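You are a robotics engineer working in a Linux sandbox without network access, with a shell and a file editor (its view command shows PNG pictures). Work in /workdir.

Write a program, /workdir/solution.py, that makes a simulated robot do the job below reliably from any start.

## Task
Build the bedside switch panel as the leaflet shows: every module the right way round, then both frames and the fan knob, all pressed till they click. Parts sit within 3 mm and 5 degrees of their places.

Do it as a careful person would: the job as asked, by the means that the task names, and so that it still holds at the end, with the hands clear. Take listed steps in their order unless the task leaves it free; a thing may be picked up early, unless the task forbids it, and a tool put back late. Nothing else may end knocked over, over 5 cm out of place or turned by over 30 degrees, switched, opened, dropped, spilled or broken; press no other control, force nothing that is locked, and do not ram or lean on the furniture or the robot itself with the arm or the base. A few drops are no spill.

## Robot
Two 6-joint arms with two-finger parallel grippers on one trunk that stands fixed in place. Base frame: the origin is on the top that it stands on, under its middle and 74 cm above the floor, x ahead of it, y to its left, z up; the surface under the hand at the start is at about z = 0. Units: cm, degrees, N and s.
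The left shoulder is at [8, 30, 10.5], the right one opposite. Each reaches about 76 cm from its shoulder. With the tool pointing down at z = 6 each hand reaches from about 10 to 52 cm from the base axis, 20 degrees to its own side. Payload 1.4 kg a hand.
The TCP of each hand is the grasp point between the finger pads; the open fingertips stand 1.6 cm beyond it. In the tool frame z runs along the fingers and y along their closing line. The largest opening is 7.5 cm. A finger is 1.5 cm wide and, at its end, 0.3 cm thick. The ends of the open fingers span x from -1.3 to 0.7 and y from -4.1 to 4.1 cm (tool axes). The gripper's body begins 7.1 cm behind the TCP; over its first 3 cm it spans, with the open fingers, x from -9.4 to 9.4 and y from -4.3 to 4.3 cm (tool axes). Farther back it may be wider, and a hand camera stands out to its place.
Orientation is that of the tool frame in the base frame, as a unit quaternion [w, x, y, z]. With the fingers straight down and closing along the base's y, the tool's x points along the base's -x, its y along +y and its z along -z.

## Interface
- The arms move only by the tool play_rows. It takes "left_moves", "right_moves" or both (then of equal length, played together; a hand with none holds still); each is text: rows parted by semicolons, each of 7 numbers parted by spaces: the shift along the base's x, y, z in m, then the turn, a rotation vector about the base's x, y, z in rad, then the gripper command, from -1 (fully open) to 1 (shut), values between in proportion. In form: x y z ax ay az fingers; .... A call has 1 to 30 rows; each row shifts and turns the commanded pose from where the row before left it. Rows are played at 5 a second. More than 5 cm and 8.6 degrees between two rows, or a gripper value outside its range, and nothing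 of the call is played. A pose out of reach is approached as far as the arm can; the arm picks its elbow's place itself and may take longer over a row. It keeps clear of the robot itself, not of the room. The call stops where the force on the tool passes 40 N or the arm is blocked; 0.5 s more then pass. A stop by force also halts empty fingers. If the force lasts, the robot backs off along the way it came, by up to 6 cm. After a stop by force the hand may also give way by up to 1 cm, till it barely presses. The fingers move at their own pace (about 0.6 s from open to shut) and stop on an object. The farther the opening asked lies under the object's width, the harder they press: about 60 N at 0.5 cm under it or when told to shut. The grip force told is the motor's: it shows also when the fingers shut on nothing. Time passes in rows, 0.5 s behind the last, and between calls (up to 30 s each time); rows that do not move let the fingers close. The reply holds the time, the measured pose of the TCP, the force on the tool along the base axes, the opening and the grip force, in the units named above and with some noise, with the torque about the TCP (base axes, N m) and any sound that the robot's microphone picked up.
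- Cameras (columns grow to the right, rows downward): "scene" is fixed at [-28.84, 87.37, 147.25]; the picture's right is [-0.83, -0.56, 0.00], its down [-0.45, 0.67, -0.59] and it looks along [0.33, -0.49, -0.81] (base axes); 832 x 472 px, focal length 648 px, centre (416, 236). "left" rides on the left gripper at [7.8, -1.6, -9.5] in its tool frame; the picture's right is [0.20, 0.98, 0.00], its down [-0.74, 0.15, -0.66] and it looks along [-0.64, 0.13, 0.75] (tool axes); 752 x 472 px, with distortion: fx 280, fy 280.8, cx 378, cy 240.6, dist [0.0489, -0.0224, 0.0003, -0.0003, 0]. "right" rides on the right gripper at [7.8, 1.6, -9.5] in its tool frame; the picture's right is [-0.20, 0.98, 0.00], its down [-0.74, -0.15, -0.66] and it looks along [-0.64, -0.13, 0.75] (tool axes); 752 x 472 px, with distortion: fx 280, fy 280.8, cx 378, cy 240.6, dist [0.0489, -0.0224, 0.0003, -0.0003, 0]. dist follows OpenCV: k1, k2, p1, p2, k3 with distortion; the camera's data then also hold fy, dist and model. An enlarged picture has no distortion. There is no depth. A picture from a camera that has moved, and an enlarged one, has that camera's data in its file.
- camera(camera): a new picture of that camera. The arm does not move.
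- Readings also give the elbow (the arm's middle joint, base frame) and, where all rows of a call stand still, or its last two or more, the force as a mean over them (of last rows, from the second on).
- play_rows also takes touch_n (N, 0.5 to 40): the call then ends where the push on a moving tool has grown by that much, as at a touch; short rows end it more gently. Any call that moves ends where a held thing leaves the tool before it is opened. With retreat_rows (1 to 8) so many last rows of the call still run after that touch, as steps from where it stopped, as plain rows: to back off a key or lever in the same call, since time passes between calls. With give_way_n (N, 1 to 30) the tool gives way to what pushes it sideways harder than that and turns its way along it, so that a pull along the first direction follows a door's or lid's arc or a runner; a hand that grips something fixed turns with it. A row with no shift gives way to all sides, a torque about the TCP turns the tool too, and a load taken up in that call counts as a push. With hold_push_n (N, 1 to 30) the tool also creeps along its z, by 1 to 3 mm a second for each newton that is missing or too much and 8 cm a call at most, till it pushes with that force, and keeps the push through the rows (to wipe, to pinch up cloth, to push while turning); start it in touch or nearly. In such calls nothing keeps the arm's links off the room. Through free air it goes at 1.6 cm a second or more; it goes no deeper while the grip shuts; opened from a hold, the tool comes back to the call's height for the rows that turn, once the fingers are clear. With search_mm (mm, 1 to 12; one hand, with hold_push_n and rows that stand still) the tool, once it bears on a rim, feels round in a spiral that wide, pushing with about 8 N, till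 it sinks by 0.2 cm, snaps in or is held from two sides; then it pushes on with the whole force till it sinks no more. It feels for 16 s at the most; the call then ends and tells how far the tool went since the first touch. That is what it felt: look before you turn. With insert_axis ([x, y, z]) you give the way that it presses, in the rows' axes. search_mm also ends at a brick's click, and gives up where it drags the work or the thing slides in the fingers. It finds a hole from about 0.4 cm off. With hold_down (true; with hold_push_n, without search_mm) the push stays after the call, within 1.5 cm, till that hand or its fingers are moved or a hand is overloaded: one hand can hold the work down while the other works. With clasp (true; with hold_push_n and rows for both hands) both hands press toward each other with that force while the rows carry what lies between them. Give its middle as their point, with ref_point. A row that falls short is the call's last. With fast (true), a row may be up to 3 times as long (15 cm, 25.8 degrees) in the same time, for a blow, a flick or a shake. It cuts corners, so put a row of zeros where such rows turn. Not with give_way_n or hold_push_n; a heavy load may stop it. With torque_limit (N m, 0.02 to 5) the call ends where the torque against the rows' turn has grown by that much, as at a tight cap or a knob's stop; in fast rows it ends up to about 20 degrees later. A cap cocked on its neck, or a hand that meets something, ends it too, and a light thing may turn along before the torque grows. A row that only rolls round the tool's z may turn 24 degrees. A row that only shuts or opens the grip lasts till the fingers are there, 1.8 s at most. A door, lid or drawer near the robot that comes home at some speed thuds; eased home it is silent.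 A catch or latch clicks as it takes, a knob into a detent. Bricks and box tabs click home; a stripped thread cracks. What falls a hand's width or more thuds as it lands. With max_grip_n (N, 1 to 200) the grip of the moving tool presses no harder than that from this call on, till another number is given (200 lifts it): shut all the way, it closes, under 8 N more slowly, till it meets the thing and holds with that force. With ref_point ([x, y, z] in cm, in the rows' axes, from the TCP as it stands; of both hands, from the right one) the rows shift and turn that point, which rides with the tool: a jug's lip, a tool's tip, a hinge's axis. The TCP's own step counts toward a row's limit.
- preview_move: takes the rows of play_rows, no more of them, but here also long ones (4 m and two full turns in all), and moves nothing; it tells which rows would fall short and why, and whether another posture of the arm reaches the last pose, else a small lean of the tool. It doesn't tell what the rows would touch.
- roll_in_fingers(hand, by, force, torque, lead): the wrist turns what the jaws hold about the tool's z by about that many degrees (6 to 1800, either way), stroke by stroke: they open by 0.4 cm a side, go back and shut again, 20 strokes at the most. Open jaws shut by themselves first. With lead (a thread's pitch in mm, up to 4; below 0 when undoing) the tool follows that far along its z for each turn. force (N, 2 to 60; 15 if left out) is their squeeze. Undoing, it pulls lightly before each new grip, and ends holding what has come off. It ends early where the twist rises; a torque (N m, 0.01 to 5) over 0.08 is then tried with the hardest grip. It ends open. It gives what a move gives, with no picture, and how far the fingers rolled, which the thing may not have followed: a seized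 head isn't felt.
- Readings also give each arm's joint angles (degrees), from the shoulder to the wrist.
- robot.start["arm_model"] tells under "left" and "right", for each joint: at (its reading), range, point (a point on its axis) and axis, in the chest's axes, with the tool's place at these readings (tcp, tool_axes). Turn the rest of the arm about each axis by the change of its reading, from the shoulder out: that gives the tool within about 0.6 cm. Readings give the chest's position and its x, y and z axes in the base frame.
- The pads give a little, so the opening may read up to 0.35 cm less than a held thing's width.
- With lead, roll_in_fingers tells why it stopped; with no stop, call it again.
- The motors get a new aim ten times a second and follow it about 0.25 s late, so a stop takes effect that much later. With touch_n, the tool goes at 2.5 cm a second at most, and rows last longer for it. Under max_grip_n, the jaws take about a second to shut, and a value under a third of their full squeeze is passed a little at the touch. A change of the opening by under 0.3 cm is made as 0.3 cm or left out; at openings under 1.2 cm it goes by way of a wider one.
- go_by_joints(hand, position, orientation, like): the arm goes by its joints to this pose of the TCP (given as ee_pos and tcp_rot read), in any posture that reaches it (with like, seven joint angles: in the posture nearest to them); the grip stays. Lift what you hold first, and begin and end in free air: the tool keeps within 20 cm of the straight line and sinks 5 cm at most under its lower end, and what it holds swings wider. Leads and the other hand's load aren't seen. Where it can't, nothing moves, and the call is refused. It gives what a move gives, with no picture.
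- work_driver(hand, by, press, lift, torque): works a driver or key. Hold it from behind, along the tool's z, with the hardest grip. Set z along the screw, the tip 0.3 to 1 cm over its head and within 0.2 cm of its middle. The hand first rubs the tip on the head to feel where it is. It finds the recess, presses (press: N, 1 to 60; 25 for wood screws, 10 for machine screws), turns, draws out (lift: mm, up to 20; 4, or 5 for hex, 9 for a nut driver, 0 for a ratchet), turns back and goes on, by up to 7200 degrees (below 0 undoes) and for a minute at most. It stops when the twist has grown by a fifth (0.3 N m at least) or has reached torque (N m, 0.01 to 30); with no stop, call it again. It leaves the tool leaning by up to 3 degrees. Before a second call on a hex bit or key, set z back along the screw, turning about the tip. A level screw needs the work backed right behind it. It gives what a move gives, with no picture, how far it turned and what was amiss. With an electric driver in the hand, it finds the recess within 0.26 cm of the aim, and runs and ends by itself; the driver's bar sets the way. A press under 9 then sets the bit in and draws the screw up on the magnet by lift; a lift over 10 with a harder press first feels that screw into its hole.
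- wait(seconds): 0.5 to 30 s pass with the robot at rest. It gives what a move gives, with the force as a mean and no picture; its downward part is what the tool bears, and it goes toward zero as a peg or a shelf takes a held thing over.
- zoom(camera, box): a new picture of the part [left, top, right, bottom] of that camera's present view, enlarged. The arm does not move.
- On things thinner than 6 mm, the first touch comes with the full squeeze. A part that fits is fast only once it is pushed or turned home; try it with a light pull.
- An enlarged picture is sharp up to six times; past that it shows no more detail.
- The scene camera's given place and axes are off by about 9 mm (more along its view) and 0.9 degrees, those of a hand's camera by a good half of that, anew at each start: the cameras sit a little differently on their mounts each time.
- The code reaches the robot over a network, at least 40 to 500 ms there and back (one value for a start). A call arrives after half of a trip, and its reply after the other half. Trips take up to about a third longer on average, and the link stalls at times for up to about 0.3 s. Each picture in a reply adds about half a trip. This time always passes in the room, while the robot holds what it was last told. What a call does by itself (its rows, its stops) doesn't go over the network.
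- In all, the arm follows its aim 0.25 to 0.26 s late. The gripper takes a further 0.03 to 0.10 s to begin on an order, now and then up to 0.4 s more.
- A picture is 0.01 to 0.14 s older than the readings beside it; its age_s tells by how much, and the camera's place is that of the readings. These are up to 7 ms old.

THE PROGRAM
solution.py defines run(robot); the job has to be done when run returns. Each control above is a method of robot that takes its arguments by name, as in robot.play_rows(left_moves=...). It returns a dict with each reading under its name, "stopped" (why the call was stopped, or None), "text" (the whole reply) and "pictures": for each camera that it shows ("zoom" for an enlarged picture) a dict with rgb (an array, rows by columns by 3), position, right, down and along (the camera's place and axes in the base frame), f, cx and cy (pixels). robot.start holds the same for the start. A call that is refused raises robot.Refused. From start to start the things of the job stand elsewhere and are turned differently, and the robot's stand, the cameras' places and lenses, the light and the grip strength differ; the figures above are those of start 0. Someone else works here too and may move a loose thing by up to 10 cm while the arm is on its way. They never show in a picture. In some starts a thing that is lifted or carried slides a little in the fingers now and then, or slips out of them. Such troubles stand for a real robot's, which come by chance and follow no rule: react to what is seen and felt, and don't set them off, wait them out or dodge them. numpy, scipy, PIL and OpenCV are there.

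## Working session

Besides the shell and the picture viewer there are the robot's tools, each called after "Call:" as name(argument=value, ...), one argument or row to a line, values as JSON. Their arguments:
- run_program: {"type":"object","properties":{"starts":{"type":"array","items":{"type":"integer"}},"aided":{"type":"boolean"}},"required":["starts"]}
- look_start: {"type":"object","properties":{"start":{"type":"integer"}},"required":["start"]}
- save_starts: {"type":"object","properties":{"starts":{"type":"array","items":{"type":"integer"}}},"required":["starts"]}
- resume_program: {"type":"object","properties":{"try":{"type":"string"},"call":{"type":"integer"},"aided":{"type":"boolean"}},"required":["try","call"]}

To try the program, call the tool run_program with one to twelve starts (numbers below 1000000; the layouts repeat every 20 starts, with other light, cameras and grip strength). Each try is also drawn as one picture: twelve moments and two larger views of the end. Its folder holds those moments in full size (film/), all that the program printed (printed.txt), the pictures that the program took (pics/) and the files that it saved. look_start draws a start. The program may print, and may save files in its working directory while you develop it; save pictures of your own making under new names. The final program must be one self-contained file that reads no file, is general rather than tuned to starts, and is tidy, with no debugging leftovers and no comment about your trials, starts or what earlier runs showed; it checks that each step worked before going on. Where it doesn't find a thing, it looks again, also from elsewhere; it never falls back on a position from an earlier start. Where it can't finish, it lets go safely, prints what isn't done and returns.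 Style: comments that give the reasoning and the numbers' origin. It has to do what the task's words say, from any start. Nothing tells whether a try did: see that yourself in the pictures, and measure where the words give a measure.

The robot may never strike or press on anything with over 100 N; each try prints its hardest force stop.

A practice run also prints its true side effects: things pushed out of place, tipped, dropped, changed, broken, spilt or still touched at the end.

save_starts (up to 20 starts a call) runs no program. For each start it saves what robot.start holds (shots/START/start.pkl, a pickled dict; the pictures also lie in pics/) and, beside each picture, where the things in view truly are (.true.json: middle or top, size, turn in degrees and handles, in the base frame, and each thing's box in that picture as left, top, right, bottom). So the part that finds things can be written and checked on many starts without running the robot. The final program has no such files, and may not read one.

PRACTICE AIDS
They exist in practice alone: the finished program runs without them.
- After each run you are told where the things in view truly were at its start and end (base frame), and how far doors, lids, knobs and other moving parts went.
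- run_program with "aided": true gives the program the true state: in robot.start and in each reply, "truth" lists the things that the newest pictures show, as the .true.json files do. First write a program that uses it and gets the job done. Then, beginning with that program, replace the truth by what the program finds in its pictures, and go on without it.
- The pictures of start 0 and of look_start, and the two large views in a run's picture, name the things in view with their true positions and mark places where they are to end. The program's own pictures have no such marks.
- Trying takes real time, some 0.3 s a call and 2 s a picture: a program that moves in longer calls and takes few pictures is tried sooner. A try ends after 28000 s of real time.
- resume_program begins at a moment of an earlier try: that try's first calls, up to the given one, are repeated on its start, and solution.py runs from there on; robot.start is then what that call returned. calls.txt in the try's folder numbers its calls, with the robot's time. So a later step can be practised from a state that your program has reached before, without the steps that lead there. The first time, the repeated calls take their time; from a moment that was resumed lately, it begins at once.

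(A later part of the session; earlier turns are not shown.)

```bash
cd /workdir && ls . src tmp runs | head -120 && wc -l src/*.py && cat src/p1_geometry.py src/p2_models.py
```

```text
.:
pics
runs
shots
solution.py
src
start0
tile.py
tmp

runs:
002_start1
003_start4
004_start4
005_start4
006_start4
007_start16
008_start16
009_start11
009_start3
009_start4
010_start0
010_start1
010_start10
010_start13
010_start14
010_start15
010_start16
010_start17
010_start18
010_start3
010_start7
010_start9

src:
old
p1_geometry.py
p2_models.py
p3_vision.py
p4_calib.py
p6_motion.py
p7_plan.py

tmp:
L.py
a.png
arm.pkl
b.png
cal.pkl
f1.py
f11.png
f2.py
f3.png
f3.py
f4.png
free.pkl
free2.pkl
g.py
k0.py
k1.py
k2.py
lib.py
o.txt
res.pkl
res2.pkl
scenes0.png
scenes12.png
scenes18.png
scenes6.png
sheet.py
t1.py
t10.py
t11.py
t2.py
t3.py
t4.py
t5.py
t6.py
t7.py
t8.py
t9.py
  143 src/p1_geometry.py
  130 src/p2_models.py
  195 src/p3_vision.py
  195 src/p4_calib.py
  199 src/p6_motion.py
  127 src/p7_plan.py
  989 total
import heapq
import itertools

import cv2
import numpy as np
from scipy import fft, ndimage
from scipy.optimize import least_squares
from scipy.spatial.transform import Rotation

cv2.setNumThreads(1)

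# ---------------------------------------------------------------- poses
# A pose is a 4 x 4 matrix, in cm. Most helpers also take stacks of poses.

X, Y, Z = range(3)
UP = np.array([0.0, 0.0, 1.0])


def spin(axis, degrees):
    """The turn about one coordinate axis."""
    angle = np.radians(degrees)
    i, j = (axis + 1) % 3, (axis + 2) % 3
    T = np.zeros(np.shape(angle) + (4, 4))
    T[..., axis, axis] = T[..., 3, 3] = 1
    T[..., i, i] = T[..., j, j] = np.cos(angle)
    T[..., j, i] = np.sin(angle)
    T[..., i, j] = -np.sin(angle)
    return T


def shift(x=0.0, y=0.0, z=0.0):
    T = np.zeros(np.broadcast(x, y, z).shape + (4, 4)) + np.eye(4)
    T[..., X, 3], T[..., Y, 3], T[..., Z, 3] = x, y, z
    return T


def pose(rotation, position):
    T = np.eye(4)
    T[:3, :3], T[:3, 3] = rotation, position
    return T


def inv(T):
    return np.linalg.inv(T)


def apply(T, points):
    """Points (n x 3) carried by a pose or by each of a stack of poses."""
    return points @ np.swapaxes(T[..., :3, :3], -1, -2) + T[..., None, :3, 3]


def nudge(x):
    """The pose that six numbers stand for: a shift in cm and a rotation vector in degrees."""
    return pose(Rotation.from_rotvec(x[3:], degrees=True).as_matrix(), x[:3])


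def gap(A, B):
    """The six numbers that lead from A to B, in A's axes."""
    D = inv(A) @ B
    return np.concatenate([D[..., :3, 3], Rotation.from_matrix(D[..., :3, :3]).as_rotvec(degrees=True)], -1)


def apart(A, B):
    """The distance (cm) and the angle (degrees) between two poses."""
    x = gap(A, B)
    return np.linalg.norm(x[..., :3], axis=-1), np.linalg.norm(x[..., 3:], axis=-1)


def wrap(degrees):
    return (degrees + 180.0) % 360.0 - 180.0


def heading(vector):
    return np.degrees(np.arctan2(vector[..., Y], vector[..., X]))


def tool_pose(position, yaw, lean=0.0):
    """Fingers down. At yaw 0 the camera is on the robot's side; a lean over 0 lowers the camera."""
    return shift(*position) @ spin(Z, yaw) @ spin(Y, 180.0 - lean)


# ---------------------------------------------------------------- the arms
# Link lengths and ranges are those of robot.start["arm_model"], with the joints counted from the
# posture in which the upper arm stands upright and the rest points ahead.

SIDE = {"left": 1.0, "right": -1.0}
SHOULDER, UPPER_ARM, FOREARM, WRIST, HAND = 2.0, 26.4, (24.5, 6.0), 7.4, (4.4, 0.0, 16.63)
LOWEST = np.array([-148.0, -88.0, -62.0, -88.0, -88.0, -118.0])  # the elbow kept 14 degrees bent
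HIGHEST = np.array([148.0, 118.0, 85.0, 88.0, 88.0, 118.0])


def arm_root(hand):
    return np.array([6.0, 30.0 * SIDE[hand], 10.5])


def links(hand, q):
    """The poses of shoulder, elbow, the two wrist joints and the tool at the joint angles q."""
    shoulder = shift(*arm_root(hand)) @ spin(Z, q[..., 0]) @ shift(SHOULDER) @ spin(Y, q[..., 1])
    elbow = shoulder @ shift(z=UPPER_ARM) @ spin(Y, q[..., 2])
    pitch = elbow @ shift(FOREARM[0], 0, FOREARM[1]) @ spin(Y, q[..., 3])
    roll = pitch @ shift(WRIST) @ spin(Z, q[..., 4]) @ spin(X, q[..., 5]) @ spin(Y, 90.0)
    return shoulder, elbow, pitch, roll, roll @ shift(*HAND)


def forward(hand, q):
    return links(hand, q)[-1]


def inverse(hand, T):
    """The joint angles for a tool pose, elbow up. Out of reach, the elbow comes out of its range."""
    wrist = T[..., :3, 3] - T[..., :3, :3] @ HAND - arm_root(hand)
    swing = heading(wrist)
    M = spin(Z, -swing) @ T @ spin(Y, -90.0)
    pitch = np.arctan2(-M[..., 2, 0], M[..., 0, 0])
    out = np.hypot(wrist[..., X], wrist[..., Y]) - SHOULDER - WRIST * np.cos(pitch)
    up = wrist[..., Z] + WRIST * np.sin(pitch)
    reach, forearm = np.hypot(out, up), np.hypot(*FOREARM)

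    def corner(a, b, opposite):
        return np.arccos(np.clip((a ** 2 + b ** 2 - opposite ** 2) / (2 * a * b), -1, 1))

    upper = np.arctan2(out, up) - corner(UPPER_ARM, reach, forearm)
    elbow = np.pi - corner(UPPER_ARM, forearm, reach) - np.arctan2(*FOREARM)
    rest = [upper, elbow, pitch - upper - elbow, np.arcsin(np.clip(M[..., 1, 0], -1, 1)),
            np.arctan2(-M[..., 1, 2], M[..., 1, 1])]
    return wrap(np.stack([swing, *np.degrees(rest)], -1))


def leeway(q):
    """How many degrees the joint nearest to its limit has left."""
    return np.minimum(q - LOWEST, HIGHEST - q).min(-1)


def weight_torques(hand, q):
    """The torque (N m) of the arm's weight about each joint, from rough link masses."""
    shoulder, elbow, pitch, roll, tool = links(hand, q)
    at = [T[..., :3, 3] for T in (shoulder, elbow, pitch, roll)]
    masses = [(1.5, (at[0] + at[1]) / 2), (1.0, (at[1] + at[2]) / 2), (0.5, (at[2] + at[3]) / 2),
              (0.4, at[3]), (0.7, at[3] + roll[..., :3, :3] @ [0.5, 0.0, 8.0])]
    axes = [shoulder[..., :3, Y]] * 3 + [pitch[..., :3, Z], tool[..., :3, Z]]
    torques = [sum(0.0981 * kg * (np.cross(UP, centre - point) * axis).sum(-1) for kg, centre in masses[joint:])
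               for joint, (point, axis) in enumerate(zip(at + at[3:], axes))]
    return np.stack([0 * torques[0], *torques], -1)


# ---------------------------------------------------------------- shapes of the things
# Sizes in cm, measured by fitting these shapes to close pictures. Every shape has its origin in
# the middle of its top face, z out of that face and y the way its mark has to point.

class Shape:
    """Boxes (for hiding and for clearance) and edges (for fitting to pictures).

    An edge is its two ends and the outward normals of the two faces that meet in it. It shows where
    one of these faces does; a rounded edge shows only as an outline, where just one of them does.
    """

    def __init__(self, boxes, edges, spacing, rounded=()):
        self.boxes = np.array(boxes, float)
        self.edges = np.array(list(edges) + list(rounded), float)
        self.corners = np.array([corner for box in self.boxes for corner in itertools.product(*box.T)])
        self.middle = (self.corners.min(0) + self.corners.max(0)) / 2
        self.radius = np.linalg.norm(self.corners - self.middle, axis=1).max()
        self.spacing = spacing
        run = self.edges[:, 1] - self.edges[:, 0]
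        length = np.linalg.norm(run, axis=1)
        counts = np.maximum(1, np.round(length / spacing)).astype(int)
        index = np.repeat(np.arange(len(counts)), counts)
        part = np.concatenate([(np.arange(count) + 0.5) / count for count in counts])
        self.points = self.edges[index, 0] + part[:, None] * run[index]
        self.along = (run / length[:, None])[index]
        self.normals = self.edges[index, 2:]
        self.rounded = index >= len(edges)


def box(width, length, low, high, x=0.0, y=0.0):
    return [(x - width / 2, y - length / 2, low), (x + width / 2, y + length / 2, high)]


def box_edges(corners, inward=False):
    corners, axes, edges = np.array(corners), np.eye(3), []
    for k, a, b in itertools.product(range(3), (0, 1), (0, 1)):
        i, j = (k + 1) % 3, (k + 2) % 3
        ends = [end[k] * axes[k] + corners[a, i] * axes[i] + corners[b, j] * axes[j] for end in corners]
        normals = np.array([(2 * a - 1) * axes[i], (2 * b - 1) * axes[j]])
        edges.append([*ends, *(normals * [-1, -1, 1] if inward else normals)])
    return edges


def line_loop(points, z):
    """The outline of something drawn on a face that looks up."""
    points = [(x, y, z) for x, y in points]
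    return [[a, b, UP, UP] for a, b in zip(points, points[1:] + points[:1])]


def rectangle(width, length, z, x=0.0, y=0.0):
    return line_loop([(x + i * width / 2, y + j * length / 2) for i, j in ((-1, -1), (1, -1), (1, 1), (-1, 1))], z)


def top_and_sides(edges, z):
    """Leaves out the edges that lie at height z, where one box sits against another."""
    return [edge for edge in edges if not edge[0][Z] == edge[1][Z] == z]


def module_shape(width, body_width, shaft=0.0):
    cap, body = box(width, CAP_LENGTH, -CAP_HEIGHT, 0), box(body_width, BODY_LENGTH, -MODULE_HEIGHT, -CAP_HEIGHT)
    edges = box_edges(cap) + top_and_sides(box_edges(body), -CAP_HEIGHT)
    return Shape([cap, body] + [box(0.6, 0.6, 0, shaft)] * (shaft > 0), edges, 0.35)


def frame_shape():
    (width, length), (inner_width, inner_length) = FRAME_OUTER, FRAME_INNER
    bars = [box(width, (length - inner_length) / 2, -FRAME_HEIGHT, 0, y=side * (length + inner_length) / 4)
            for side in (-1, 1)]
    bars += [box((width - inner_width) / 2, length, -FRAME_HEIGHT, 0, x=side * (width + inner_width) / 4)
             for side in (-1, 1)]
    edges = box_edges(box(width, length, -FRAME_HEIGHT, 0))
    edges += box_edges(box(inner_width, inner_length, -FRAME_HEIGHT, 0), inward=True)
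    return Shape(bars, edges, 0.6)


def knob_shape():
    ring = spin(Z, np.arange(24) * 15.0)[:, :3, X]
    rims, sides = [], []
    for before, here, after in zip(np.roll(ring, 1, 0), ring, np.roll(ring, -1, 0)):
        top, foot = KNOB_RADIUS * np.array([here, after]), KNOB_RADIUS * np.array([here, after]) - KNOB_HEIGHT * UP
        rims += [[*top, here + after, UP], [*foot, here + after, -UP]]
        sides.append([top[0], foot[0], before + here, here + after])
    slabs = [box(2 * KNOB_RADIUS * np.cos(a), 2 * KNOB_RADIUS * np.sin(a), -KNOB_HEIGHT, 0)
             for a in np.radians([20, 45, 70])]
    return Shape(slabs, rims, 0.35, sides)


def panel_shape():
    block = box(20.0, 19.0, -PANEL_TOP, 0)
    edges = top_and_sides(box_edges(block), -PANEL_TOP) + line_loop([(-1.15, -7.7), (0, -9.2), (1.15, -7.7)], 0)
    for _, u, v, ways in SLOTS:
        edges += rectangle(ways * PITCH - WALL, SLOT_LENGTH, RIM, u * PITCH, v * ROW)
    return Shape([block], edges, 0.7)


CAP_LENGTH, CAP_HEIGHT, BODY_LENGTH, MODULE_HEIGHT = 4.47, 1.04, 3.75, 3.24
FRAME_OUTER, FRAME_INNER, FRAME_HEIGHT = (15.6, 5.8), (13.47, 4.71), 0.93
KNOB_RADIUS, KNOB_HEIGHT = 1.4, 1.8
PANEL_TOP, RIM, PITCH, ROW, WALL, SLOT_LENGTH = 4.0, 0.2, 2.225, 4.3, 0.24, 3.93
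BOARD_TOP = 0.8
LYING = 86.0  # how far a module on its side is turned, its cap being wider than its body

# The leaflet's steps 2 to 5, in their order. With the panel's arrow towards the reader: the kind,
# its place from left to right in pitches, its row (1 is the far one) and how many ways it takes.
SLOTS = [("regulator", 0.0, 1, 2), ("lamp", -1.5, 1, 1), ("lamp", -2.5, 1, 1),
         ("privacy", 1.5, 1, 1), ("lamp", 2.5, 1, 1),
         ("blank", -0.5, -1, 1), ("service", -1.5, -1, 1), ("charger", -2.5, -1, 1),
         ("socket", 2.0, -1, 2), ("lamp", 0.5, -1, 1)]

SINGLE, SOCKET, REGULATOR = module_shape(2.13, 1.82), module_shape(4.34, 4.03), module_shape(4.34, 4.03, 1.1)
FRAME, KNOB, PANEL = frame_shape(), knob_shape(), panel_shape()
BOARD = Shape([box(22.0, 26.0, -BOARD_TOP, 0)], box_edges(box(22.0, 26.0, -BOARD_TOP, 0)), 1.0)

# A finger's outline as its own camera sees it, traced in the pictures: up the outer front edge, over
# the tip and back along the inner rear edge. In the tool's axes, y counted from the finger's face.
FINGER_OUTLINE = np.array([(0.59, 2.35, -5.06), (0.59, 1.31, -2.56), (0.58, 0.73, -1.08), (0.58, 0.3, 1.45),
                           (0.57, 0.01, 1.53), (-0.61, -0.03, 1.44), (-2.97, 0.08, -1.1), (-5.98, 0.38, -3.7)])
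FINGER_ROOT = np.array([(x, y, z) for x in (0.7, -9.5) for y in (0.3, 2.5) for z in (-5.3, -7.0)])
TIP, FULL_OPENING = 1.55, 7.5


def both_fingers(points, opening):
    return [(points + [0, opening / 2, 0]) * [1, side, 1] for side in (1, -1)]


OPEN_FINGERS = Shape([box(0, 0, 0, 0)], [[a, b, (1, 0, -1), (1, 0, -1)]
                                         for line in both_fingers(FINGER_OUTLINE, FULL_OPENING)
                                         for a, b in zip(line, line[1:])], 0.25)
```

```bash
cd /workdir && cat src/p3_vision.py
```

```text
# ---------------------------------------------------------------- fitting shapes to pictures

class Thing:
    """A shape at a pose in the base frame."""

    def __init__(self, shape, T, kind=None):
        self.shape, self.T, self.kind = shape, T, kind

    @property
    def middle(self):
        return apply(self.T, self.shape.middle[None])[0]


class View:
    """A picture with the camera's pose (T) and a mask of what the fingers leave in sight."""

    def __init__(self, picture, hand, opening):
        self.hand, self.opening, self.rgb = hand, opening, picture["rgb"]
        self.image = self.rgb.astype(np.float32) + 12  # the 12 levels damp the grain in ratios
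        self.focal = np.array([picture["f"], picture.get("fy", picture["f"])])
        self.centre = np.array([picture["cx"], picture["cy"]]) - 0.5
        self.distortion = picture.get("dist", (0.0, 0.0))[:2]
        axes = np.stack([picture["right"], picture["down"], picture["along"]], 1)
        self.T = self.told = pose(Rotation.from_matrix(axes).as_matrix(), picture["position"])
        self.white = np.ones(3, np.float32)
        self.clear = np.pad(np.ones(np.subtract(self.rgb.shape[:2], 6), np.uint8), 3)

    def mask_fingers(self, seat):
        self.T = seat
        tips, roots = both_fingers(FINGER_OUTLINE[2:7], self.opening), both_fingers(FINGER_ROOT, self.opening)
        pieces = tips + [np.r_[tip[[0, -1]], root] for tip, root in zip(tips, roots)]
        for piece in pieces + [np.concatenate(roots)[1::2]]:
            hull = cv2.convexHull(self.project(piece).astype(np.int32))
            cv2.fillPoly(self.clear, [hull], 0)
            cv2.polylines(self.clear, [hull], True, 0, 9)

    def project(self, points):
        local = (points - self.T[:3, 3]) @ self.T[:3, :3]
        ray = local[..., :2] / np.maximum(local[..., 2:], 0.1)
        square = np.minimum((ray ** 2).sum(-1, keepdims=True), 3.0)  # the picture's corner is at 2.5
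        return ray * (1 + self.distortion[0] * square + self.distortion[1] * square ** 2) * self.focal + self.centre

    def sample(self, pixels, image=None, border=cv2.BORDER_REPLICATE):
        grid = pixels.astype(np.float32).reshape(len(pixels), -1, 2)
        image = self.image if image is None else image
        return cv2.remap(image, grid, None, cv2.INTER_LINEAR, borderMode=border).reshape(*pixels.shape[:-1], -1)

    def shows(self, points, things):
        """Which points are in the picture and hidden neither by the fingers nor by the things."""
        shown = self.sample(self.project(points), self.clear, cv2.BORDER_CONSTANT)[:, 0] > 0
        for thing in things:
            back = inv(thing.T)
            local = apply(back, points)
            ray = apply(back, self.T[None, :3, 3]) - local + 1e-9
            # Boxes are shrunk a little, so that they don't hide their own edges.
            ends = (thing.shape.boxes[:, :, None] + np.array([0.03, -0.03])[:, None, None] - local) / ray
            enters, leaves = ends.min(1).max(-1), ends.max(1).min(-1)
            shown &= ~((leaves > np.maximum(enters, 0)) & (enters < 1)).any(0)
        return shown


def edges_in_sight(view, thing, others):
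    shape = thing.shape
    to_eye = apply(inv(thing.T), view.T[None, :3, 3]) - shape.points
    facing = (shape.normals * to_eye[:, None]).sum(-1) > 0
    index = np.flatnonzero(np.where(shape.rounded, facing[:, 0] != facing[:, 1], facing.any(1)))
    if len(index) == 0:
        return index
    return index[view.shows(apply(thing.T, shape.points[index]), [thing, *others])]


def probe(view, thing, index, reach):
    """Looks across each edge point, `reach` cm either way, for the three strongest steps in colour.

    Gives their offsets in pixels, their strengths, how the point moves across its edge with each
    of the pose's six numbers, and the pixels per cm there.
    """
    points, along = thing.shape.points[index], thing.shape.along[index]
    moves = [np.broadcast_to(axis, points.shape) for axis in np.eye(3)]
    moves += [np.radians(np.cross(axis, points)) for axis in np.eye(3)] + [along]
    pixels = view.project(apply(thing.T, points))
    flow = (view.project(apply(thing.T, points + 1e-3 * np.array(moves))) - pixels) / 1e-3
    tangent = flow[6] / (np.linalg.norm(flow[6], axis=1, keepdims=True) + 1e-9)
    normal = tangent[:, ::-1] * [-1, 1]
    slopes = (flow[:6] * normal).sum(-1).T
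    scale = np.linalg.norm(slopes[:, :3], axis=1)
    half = int(np.clip(reach * np.median(scale), 2, 40)) + 2
    steps = np.arange(-half, half + 1.0)
    spread = np.linspace(-0.4, 0.4, 5)[:, None, None] * thing.shape.spacing * flow[6]
    profile = view.sample((pixels + spread)[:, :, None] + steps[:, None] * normal[:, None]).mean(0)
    light = profile ** 2  # about the light itself, in which a lens blurs both sides of a step alike
    contrast = np.linalg.norm(light[:, 2:] - light[:, :-2], axis=-1)
    before, here, after = contrast[:, :-2], contrast[:, 1:-1], contrast[:, 2:]
    peak = (here >= before) & (here > after)
    offsets = steps[2:-2] + 0.5 * peak * (before - after) / np.minimum(before - 2 * here + after, -1e-6)
    # As a ratio a step is as strong in shadow as in light; 0.25 in its logarithm stands well over the grain.
    ratio = (np.log(profile[:, 3:-1] / profile[:, 1:-3]) ** 2).sum(-1)
    strength = peak * ratio / (ratio + 0.25 ** 2)
    best = np.argsort(-strength, axis=1)[:, :3]
    return np.take_along_axis(offsets, best, 1), np.take_along_axis(strength, best, 1), slopes, scale


class Fit:
    """A pose found by `fit`: how well it matches (0 to 1), on how many points, how firmly."""

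    def __init__(self, T, score=0.0, count=0, information=np.zeros((6, 6))):
        self.T, self.score, self.count, self.information = T, score, count, information


def fit(shape, T, views, others, reaches, slack):
    """Moves a shape from the pose T till its edges lie on the pictures' edges.

    Each round searches as far as the next of `reaches` (cm). `slack` is how far the pose is
    expected to be off, as a covariance of its six numbers.
    """
    thing, stiffness = Thing(shape, T), inv(slack)
    for reach in reaches:
        sights = [(view, edges_in_sight(view, thing, others)) for view in views]
        found = [probe(view, thing, index, reach) for view, index in sights if len(index) > 3]
        if not found:
            return Fit(T)
        offsets, strength, slopes, scale = (np.concatenate(part) for part in zip(*found))
        strayed, x = gap(T, thing.T), np.zeros(6)
        for part in (0.5, 0.35, 0.25):
            width = np.maximum(part * reach * scale, 0.6)[:, None]
            pull = strength * np.exp(-0.5 * ((offsets - (slopes @ x)[:, None]) / width) ** 2)
            total = pull.sum(1) + 1e-9
            aim = (pull * offsets).sum(1) / total
            weighted = slopes.T * (total / (total + 0.3) / width[:, 0] ** 2)
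            information = weighted @ slopes
            x = np.linalg.solve(information + stiffness, weighted @ aim - stiffness @ strayed)
        thing.T = thing.T @ nudge(x)
    width = np.maximum(0.06 * scale, 0.8)[:, None]
    match = (strength * np.exp(-0.5 * ((offsets - (slopes @ x)[:, None]) / width) ** 2)).max(1)
    return Fit(thing.T, match.mean(), len(match), information)


def slack_of(T, along, up, tilt, turn):
    """The covariance for a thing that lies on a level face: cm along and up, degrees of tilt and turn."""
    axes = np.kron(np.eye(2), T[:3, :3])
    return axes.T @ np.diag(np.square([along, along, up, tilt, tilt, turn])) @ axes


def plan_view(views, area, z, cell, feature):
    """A feature of the pictures, laid on the plane at height z and averaged over the views."""
    xs, ys = (np.arange(low, high, cell) for low, high in zip(*area))
    points = np.stack([*np.meshgrid(xs, ys, indexing="ij"), np.full((len(xs), len(ys)), z)], -1).astype(np.float32)
    field, total = 0.0, 0.0
    for view in views:
        pixels, ray = view.project(points), view.T[:3, 3] - points
        # A view counts by how finely it shows the cell: in full from about 20 cm, looking down.
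        weight = np.minimum(1, 20 * ray[..., Z] / (ray ** 2).sum(-1))
        weight *= cv2.erode(view.sample(pixels, view.clear, cv2.BORDER_CONSTANT), np.ones((3, 3)))
        field = field + weight * feature(np.log(view.sample(pixels) / view.white))
        total = total + weight
    return field / (total + 0.15)


def edginess(plan):
    """Each cell's edge as a complex number of twice its direction's angle, so that both signs of a
    step add up over the views, while grain, moving shadows and edges at other heights cancel out."""
    plan = cv2.GaussianBlur(plan, (0, 0), 0.6)
    slope = np.gradient(plan, axis=0) + 1j * np.gradient(plan, axis=1)
    return -(slope ** 2).sum(-1) / ((np.abs(slope) ** 2).sum(-1) + 0.1 ** 2)


def woodiness(plan):
    """Over 0 on the boards, whose red is more than 1.5 times their blue."""
    return np.clip((plan[..., 0] - plan[..., 2] - 0.4) / 0.15, -0.7, 1)


def best_matches(field, area, cell, points, directions, yaws, count):
    """The level poses at which a pattern of points best matches a field; with `directions`, of edges."""
    size = [fft.next_fast_len(n + int(np.abs(points[:, :2]).max() * 1.5 / cell)) for n in field.shape]
    spectrum = fft.fft2(field.astype(np.complex64), size)
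    scores = []
    for yaw in yaws:
        pattern = np.zeros(size, np.complex64)
        cells = np.round(apply(spin(Z, yaw), points)[:, :2] / cell).astype(int)
        np.add.at(pattern, tuple(cells.T), 1 if directions is None else np.exp(2j * np.radians(directions + yaw)))
        scores.append(fft.ifft2(spectrum * np.conj(fft.fft2(pattern))).real[:field.shape[0], :field.shape[1]])
    scores = np.array(scores)
    peaks = np.argwhere(scores == ndimage.maximum_filter(scores, (3, 7, 7), mode="wrap"))
    peaks = peaks[np.argsort(-scores[tuple(peaks.T)])[:count]]
    return [shift(area[0][X] + i * cell, area[0][Y] + j * cell) @ spin(Z, yaws[k]) for k, i, j in peaks]


def search(shape, rest, views, area, yaws, cell, count):
    """The likeliest poses of a shape that lies as in `rest`, by the edges of its top."""
    points, along = apply(rest, shape.points), shape.along @ rest[:3, :3].T
    top = (np.abs(along[:, Z]) < 0.2) & (points[:, Z] > points[:, Z].max() - 0.5)
    field = ndimage.gaussian_filter(plan_view(views, area, points[top, Z].mean(), cell, edginess), 1.0)
    return [T @ rest for T in best_matches(field, area, cell, points[top], heading(along[top]), yaws, count)]
```

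```bash
cd /workdir && cat src/p4_calib.py
```

```text
# ---------------------------------------------------------------- where the hands truly are

class Calibration:
    """What parts an arm's readings from the truth: an offset and a sag in each joint, the place of
    the arm's root, and the camera's seat on the hand."""

    # Spreads of the offsets (degrees), the sag (degrees per N m), the root (cm) and of the turn that
    # the fingers leave open in the seat (degrees). The robot's description has the hand up to 6 degrees
    # off but only some millimetres, so the large offsets are in the wrist.
    SPREAD = np.array([0.7, 0.6, 0.6, 3.0, 1.5, 3.0] + [0.1, 0.1, 0.3] + [0.3, 0.3, 0.5] + [0.3] * 3)

    def __init__(self, hand, start, told_seat):
        self.hand, self.start, self.told_seat, self.finger_seat = hand, start, told_seat, told_seat
        self.white = None
        self.set_errors(np.zeros(len(self.SPREAD)))

    def set_errors(self, errors):
        self.errors, self.seat = errors, nudge(np.r_[0, 0, 0, errors[12:]]) @ self.finger_seat
        # The root is counted from where it would leave the hand's first position true.
        q = inverse(self.hand, self.start)
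        self.root = shift(*(self.start - forward(self.hand, q + self.bend(q)))[:3, 3] + errors[9:12])

    def find_seat(self, views):
        """Finds the camera's seat from where the open fingers stand in its pictures."""
        for view in views:
            view.T = self.told_seat
        guesses = [shift(x, y, z) for x, y, z in itertools.product((-0.4, 0.4), repeat=3)]
        slack = np.diag(np.square([0.6] * 3 + [0.001] * 3))
        found = max((fit(OPEN_FINGERS, T, views[:3], [], (0.8, 0.5, 0.3), slack) for T in guesses),
                    key=lambda found: found.score)
        found = fit(OPEN_FINGERS, found.T, views, [], (0.3, 0.2, 0.15), slack)
        self.finger_seat = inv(found.T) @ self.told_seat
        self.set_errors(self.errors)
        return found.score

    def find_white(self, views):
        """Takes the table's colour, the bulk of the bright pixels, as this camera's white."""
        pixels = np.concatenate([view.image[::8, ::8].reshape(-1, 3) for view in views])
        blue = pixels[:, 2]
        self.white = np.median(pixels[(blue > np.percentile(blue, 75)) & (blue < np.percentile(blue, 97))], axis=0)

    def bend(self, q):
        return self.errors[:6] + np.r_[0, self.errors[6:9], 0, 0] * weight_torques(self.hand, q)

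    def true(self, read):
        """The true pose of the tool for a pose that is read."""
        q = inverse(self.hand, read)
        return self.root @ forward(self.hand, q + self.bend(q))

    def joints(self, T):
        """The joint angles that are read when the tool truly is at T."""
        q = inverse(self.hand, inv(self.root) @ T)
        return q - self.bend(q)

    def rough_joints(self, T):
        """The same without the sag: good to half a degree, and quick for many poses."""
        return inverse(self.hand, inv(self.root) @ T) - self.errors[:6]

    def camera(self, told):
        """The true pose of the camera for a pose that a picture tells."""
        return self.true(told @ inv(self.told_seat)) @ self.seat

    def prepare(self, view):
        view.mask_fingers(self.seat)
        view.T, view.white = self.camera(view.told), self.white


class Sighting:
    """A landmark as one view shows it: its pose from the camera, and a weight for that pose."""

    def __init__(self, view, landmark, found):
        self.view, self.landmark, self.seen = view, landmark, inv(view.T) @ found.T
        # Play in the joints leaves each view about 0.05 cm and 0.15 degrees off on its own.
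        lever = np.eye(6)
        lever[:3, 3:] = np.radians(np.cross(np.eye(3), inv(self.seen)[:3, 3]))
        play = lever @ np.diag(np.square([0.05] * 3 + [0.15] * 3)) @ lever.T
        values, vectors = np.linalg.eigh(inv(inv(found.information + 1e-6 * np.eye(6)) + play))
        self.weight = np.sqrt(np.abs(values))[:, None] * vectors.T


def adjust(calibrations, sightings):
    """Finds the arms' errors and the landmarks' places on the table that best explain all sightings.

    Gives each sighting's misfit, in units of its own spread.
    """
    landmarks = list(dict.fromkeys(sighting.landmark for sighting in sightings))
    places, size = [landmark.T for landmark in landmarks], len(Calibration.SPREAD)
    told = np.array([sighting.view.told for sighting in sightings])
    seen = np.array([sighting.seen for sighting in sightings])
    weights = np.array([sighting.weight for sighting in sightings])
    hands = np.array([sighting.view.hand for sighting in sightings])

    def misfits(x):
        cameras = told.copy()
        for calibration, errors in zip(calibrations, x[:2 * size].reshape(2, size)):
            calibration.set_errors(errors * Calibration.SPREAD)
            mine = hands == calibration.hand
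            cameras[mine] = calibration.camera(told[mine])
        for landmark, place, (ahead, left, turn) in zip(landmarks, places, x[2 * size:].reshape(-1, 3)):
            landmark.T = place @ shift(ahead, left) @ spin(Z, turn)
        gaps = gap(cameras @ seen, np.array([sighting.landmark.T for sighting in sightings]))
        return (weights @ gaps[..., None])[..., 0]

    def residuals(x):
        errors = misfits(x)
        # A sighting that is far off is a wrong one, and is given ever less say.
        errors /= (1 + (errors ** 2).sum(1, keepdims=True) / 16) ** 0.25
        return np.r_[errors.ravel(), x[:2 * size], x[2 * size:] / 10]

    start = np.concatenate([c.errors / Calibration.SPREAD for c in calibrations] + [np.zeros(3 * len(landmarks))])
    return np.linalg.norm(misfits(least_squares(residuals, start, ftol=1e-4).x), axis=1)


def level(T, z):
    """The pose T laid flat at height z."""
    return shift(*T[:2, 3], z) @ spin(Z, heading(T[:3, X]))


def best_fit(shape, poses, views, others, reaches, spreads):
    fits = [fit(shape, T, views, others, reaches, slack_of(T, *spreads)) for T in poses]
    return max(fits, key=lambda found: found.score * min(1, found.count / 60))


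def find_panel(view, hints):
    """The empty panel in one view whose camera may still be 2 cm and 6 degrees off."""
    reaches, spreads = (1.5, 1.0, 0.7, 0.5, 0.3, 0.2, 0.2), (2.0, 1.5, 5.0, 4.0)
    poses = search(PANEL, shift(z=PANEL_TOP), [view], ((10, -25), (50, 25)), np.arange(0, 360, 4.0), 0.25, 10)
    best = best_fit(PANEL, poses + hints, [view], [], reaches, spreads)
    # The slots repeat, so a fit can lock a pitch off, or half a turn.
    for _ in range(2):
        poses = [best.T @ spin(Z, turn) @ shift(step * PITCH, rise)
                 for turn in (0, 180) for step, rise in ((0, 0), (-1, 0), (1, 0), (0, -0.7), (0, 0.7))]
        best = max(best, best_fit(PANEL, poses, [view], [], reaches, spreads), key=lambda found: found.score)
    return best


def near(views, point, distance=40.0):
    return [view for view in views if np.linalg.norm(view.T[:3, 3] - point) < distance]


def find_boards(views, panel):
    boards = []
    for area in (((8, 0), (58, 52)), ((8, -52), (58, 0))):
        mine = [view for view in views if SIDE[view.hand] * (area[0][Y] + area[1][Y]) > 0]
        wood = plan_view(mine, area, BOARD_TOP, 0.4, woodiness)
        inside = np.mgrid[-10.9:11:0.2, -12.9:13:0.2, 0:1].reshape(3, -1).T
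        flat = best_matches(wood, area, 0.4, inside, None, np.arange(0, 180, 3.0), 1)[0]
        poses = [flat @ shift(x, y, BOARD_TOP) for x in (-0.6, 0, 0.6) for y in (-0.6, 0, 0.6)]
        found = best_fit(BOARD, poses, mine, [panel], (0.8, 0.5, 0.3, 0.3), (1.0, 0.05, 0.1, 2.0))
        boards.append(Thing(BOARD, level(found.T, BOARD_TOP), "board"))
    return boards


def calibrate(calibrations, views):
    """Calibrates both arms on the panel and the boards. Gives these, or None if the views disagree."""
    def settle(sightings):
        misfits = adjust(list(calibrations.values()), sightings)
        for view in views:
            view.T = calibrations[view.hand].camera(view.told)
        return misfits

    def sight(landmarks, reaches, spreads):
        fits = [(view, mark, fit(mark.shape, mark.T, [view], [other for other in landmarks if other is not mark],
                                 reaches, slack_of(mark.T, *spreads)))
                for mark in landmarks for view in near(views, mark.middle)]
        return [Sighting(view, mark, found) for view, mark, found in fits
                if found.count > 40 and found.score > (0.65 if mark.shape is PANEL else 0.45)]

    for hand, calibration in calibrations.items():
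        mine = [view for view in views if view.hand == hand]
        calibration.find_seat(mine)
        calibration.find_white(mine)
        for view in mine:
            calibration.prepare(view)
    # Views of the panel are tried till each hand has one that leaves no doubt.
    first = {}
    for view in sorted(views, key=lambda view: np.hypot(*(view.T[:2, 3] - (15, 0)))):
        if view.hand not in first:
            found = find_panel(view, [found.T for _, found in first.values()])
            if found.score > 0.75 and found.count > 120:
                first[view.hand] = view, found
    if len(first) < 2:
        return None
    panel = Thing(PANEL, level(first["left"][1].T, PANEL_TOP), "panel")
    settle([Sighting(view, panel, found) for view, found in first.values()])
    settle(sight([panel], (0.8, 0.6, 0.4, 0.3, 0.2), (0.7, 0.5, 1.5, 1.5)))
    landmarks = [panel] + find_boards(views, panel)
    settle(sight(landmarks, (0.5, 0.3, 0.2), (0.3, 0.2, 0.7, 0.7)))
    sightings = sight(landmarks, (0.3, 0.2), (0.2, 0.15, 0.5, 0.5))
    misfits = settle(sightings)
    agreed = [s.view.hand for s, misfit in zip(sightings, misfits) if s.landmark is panel and misfit < 6]
    calibrate.info = misfits, agreed
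    return landmarks if min(agreed.count(hand) for hand in SIDE) >= 3 else None
```

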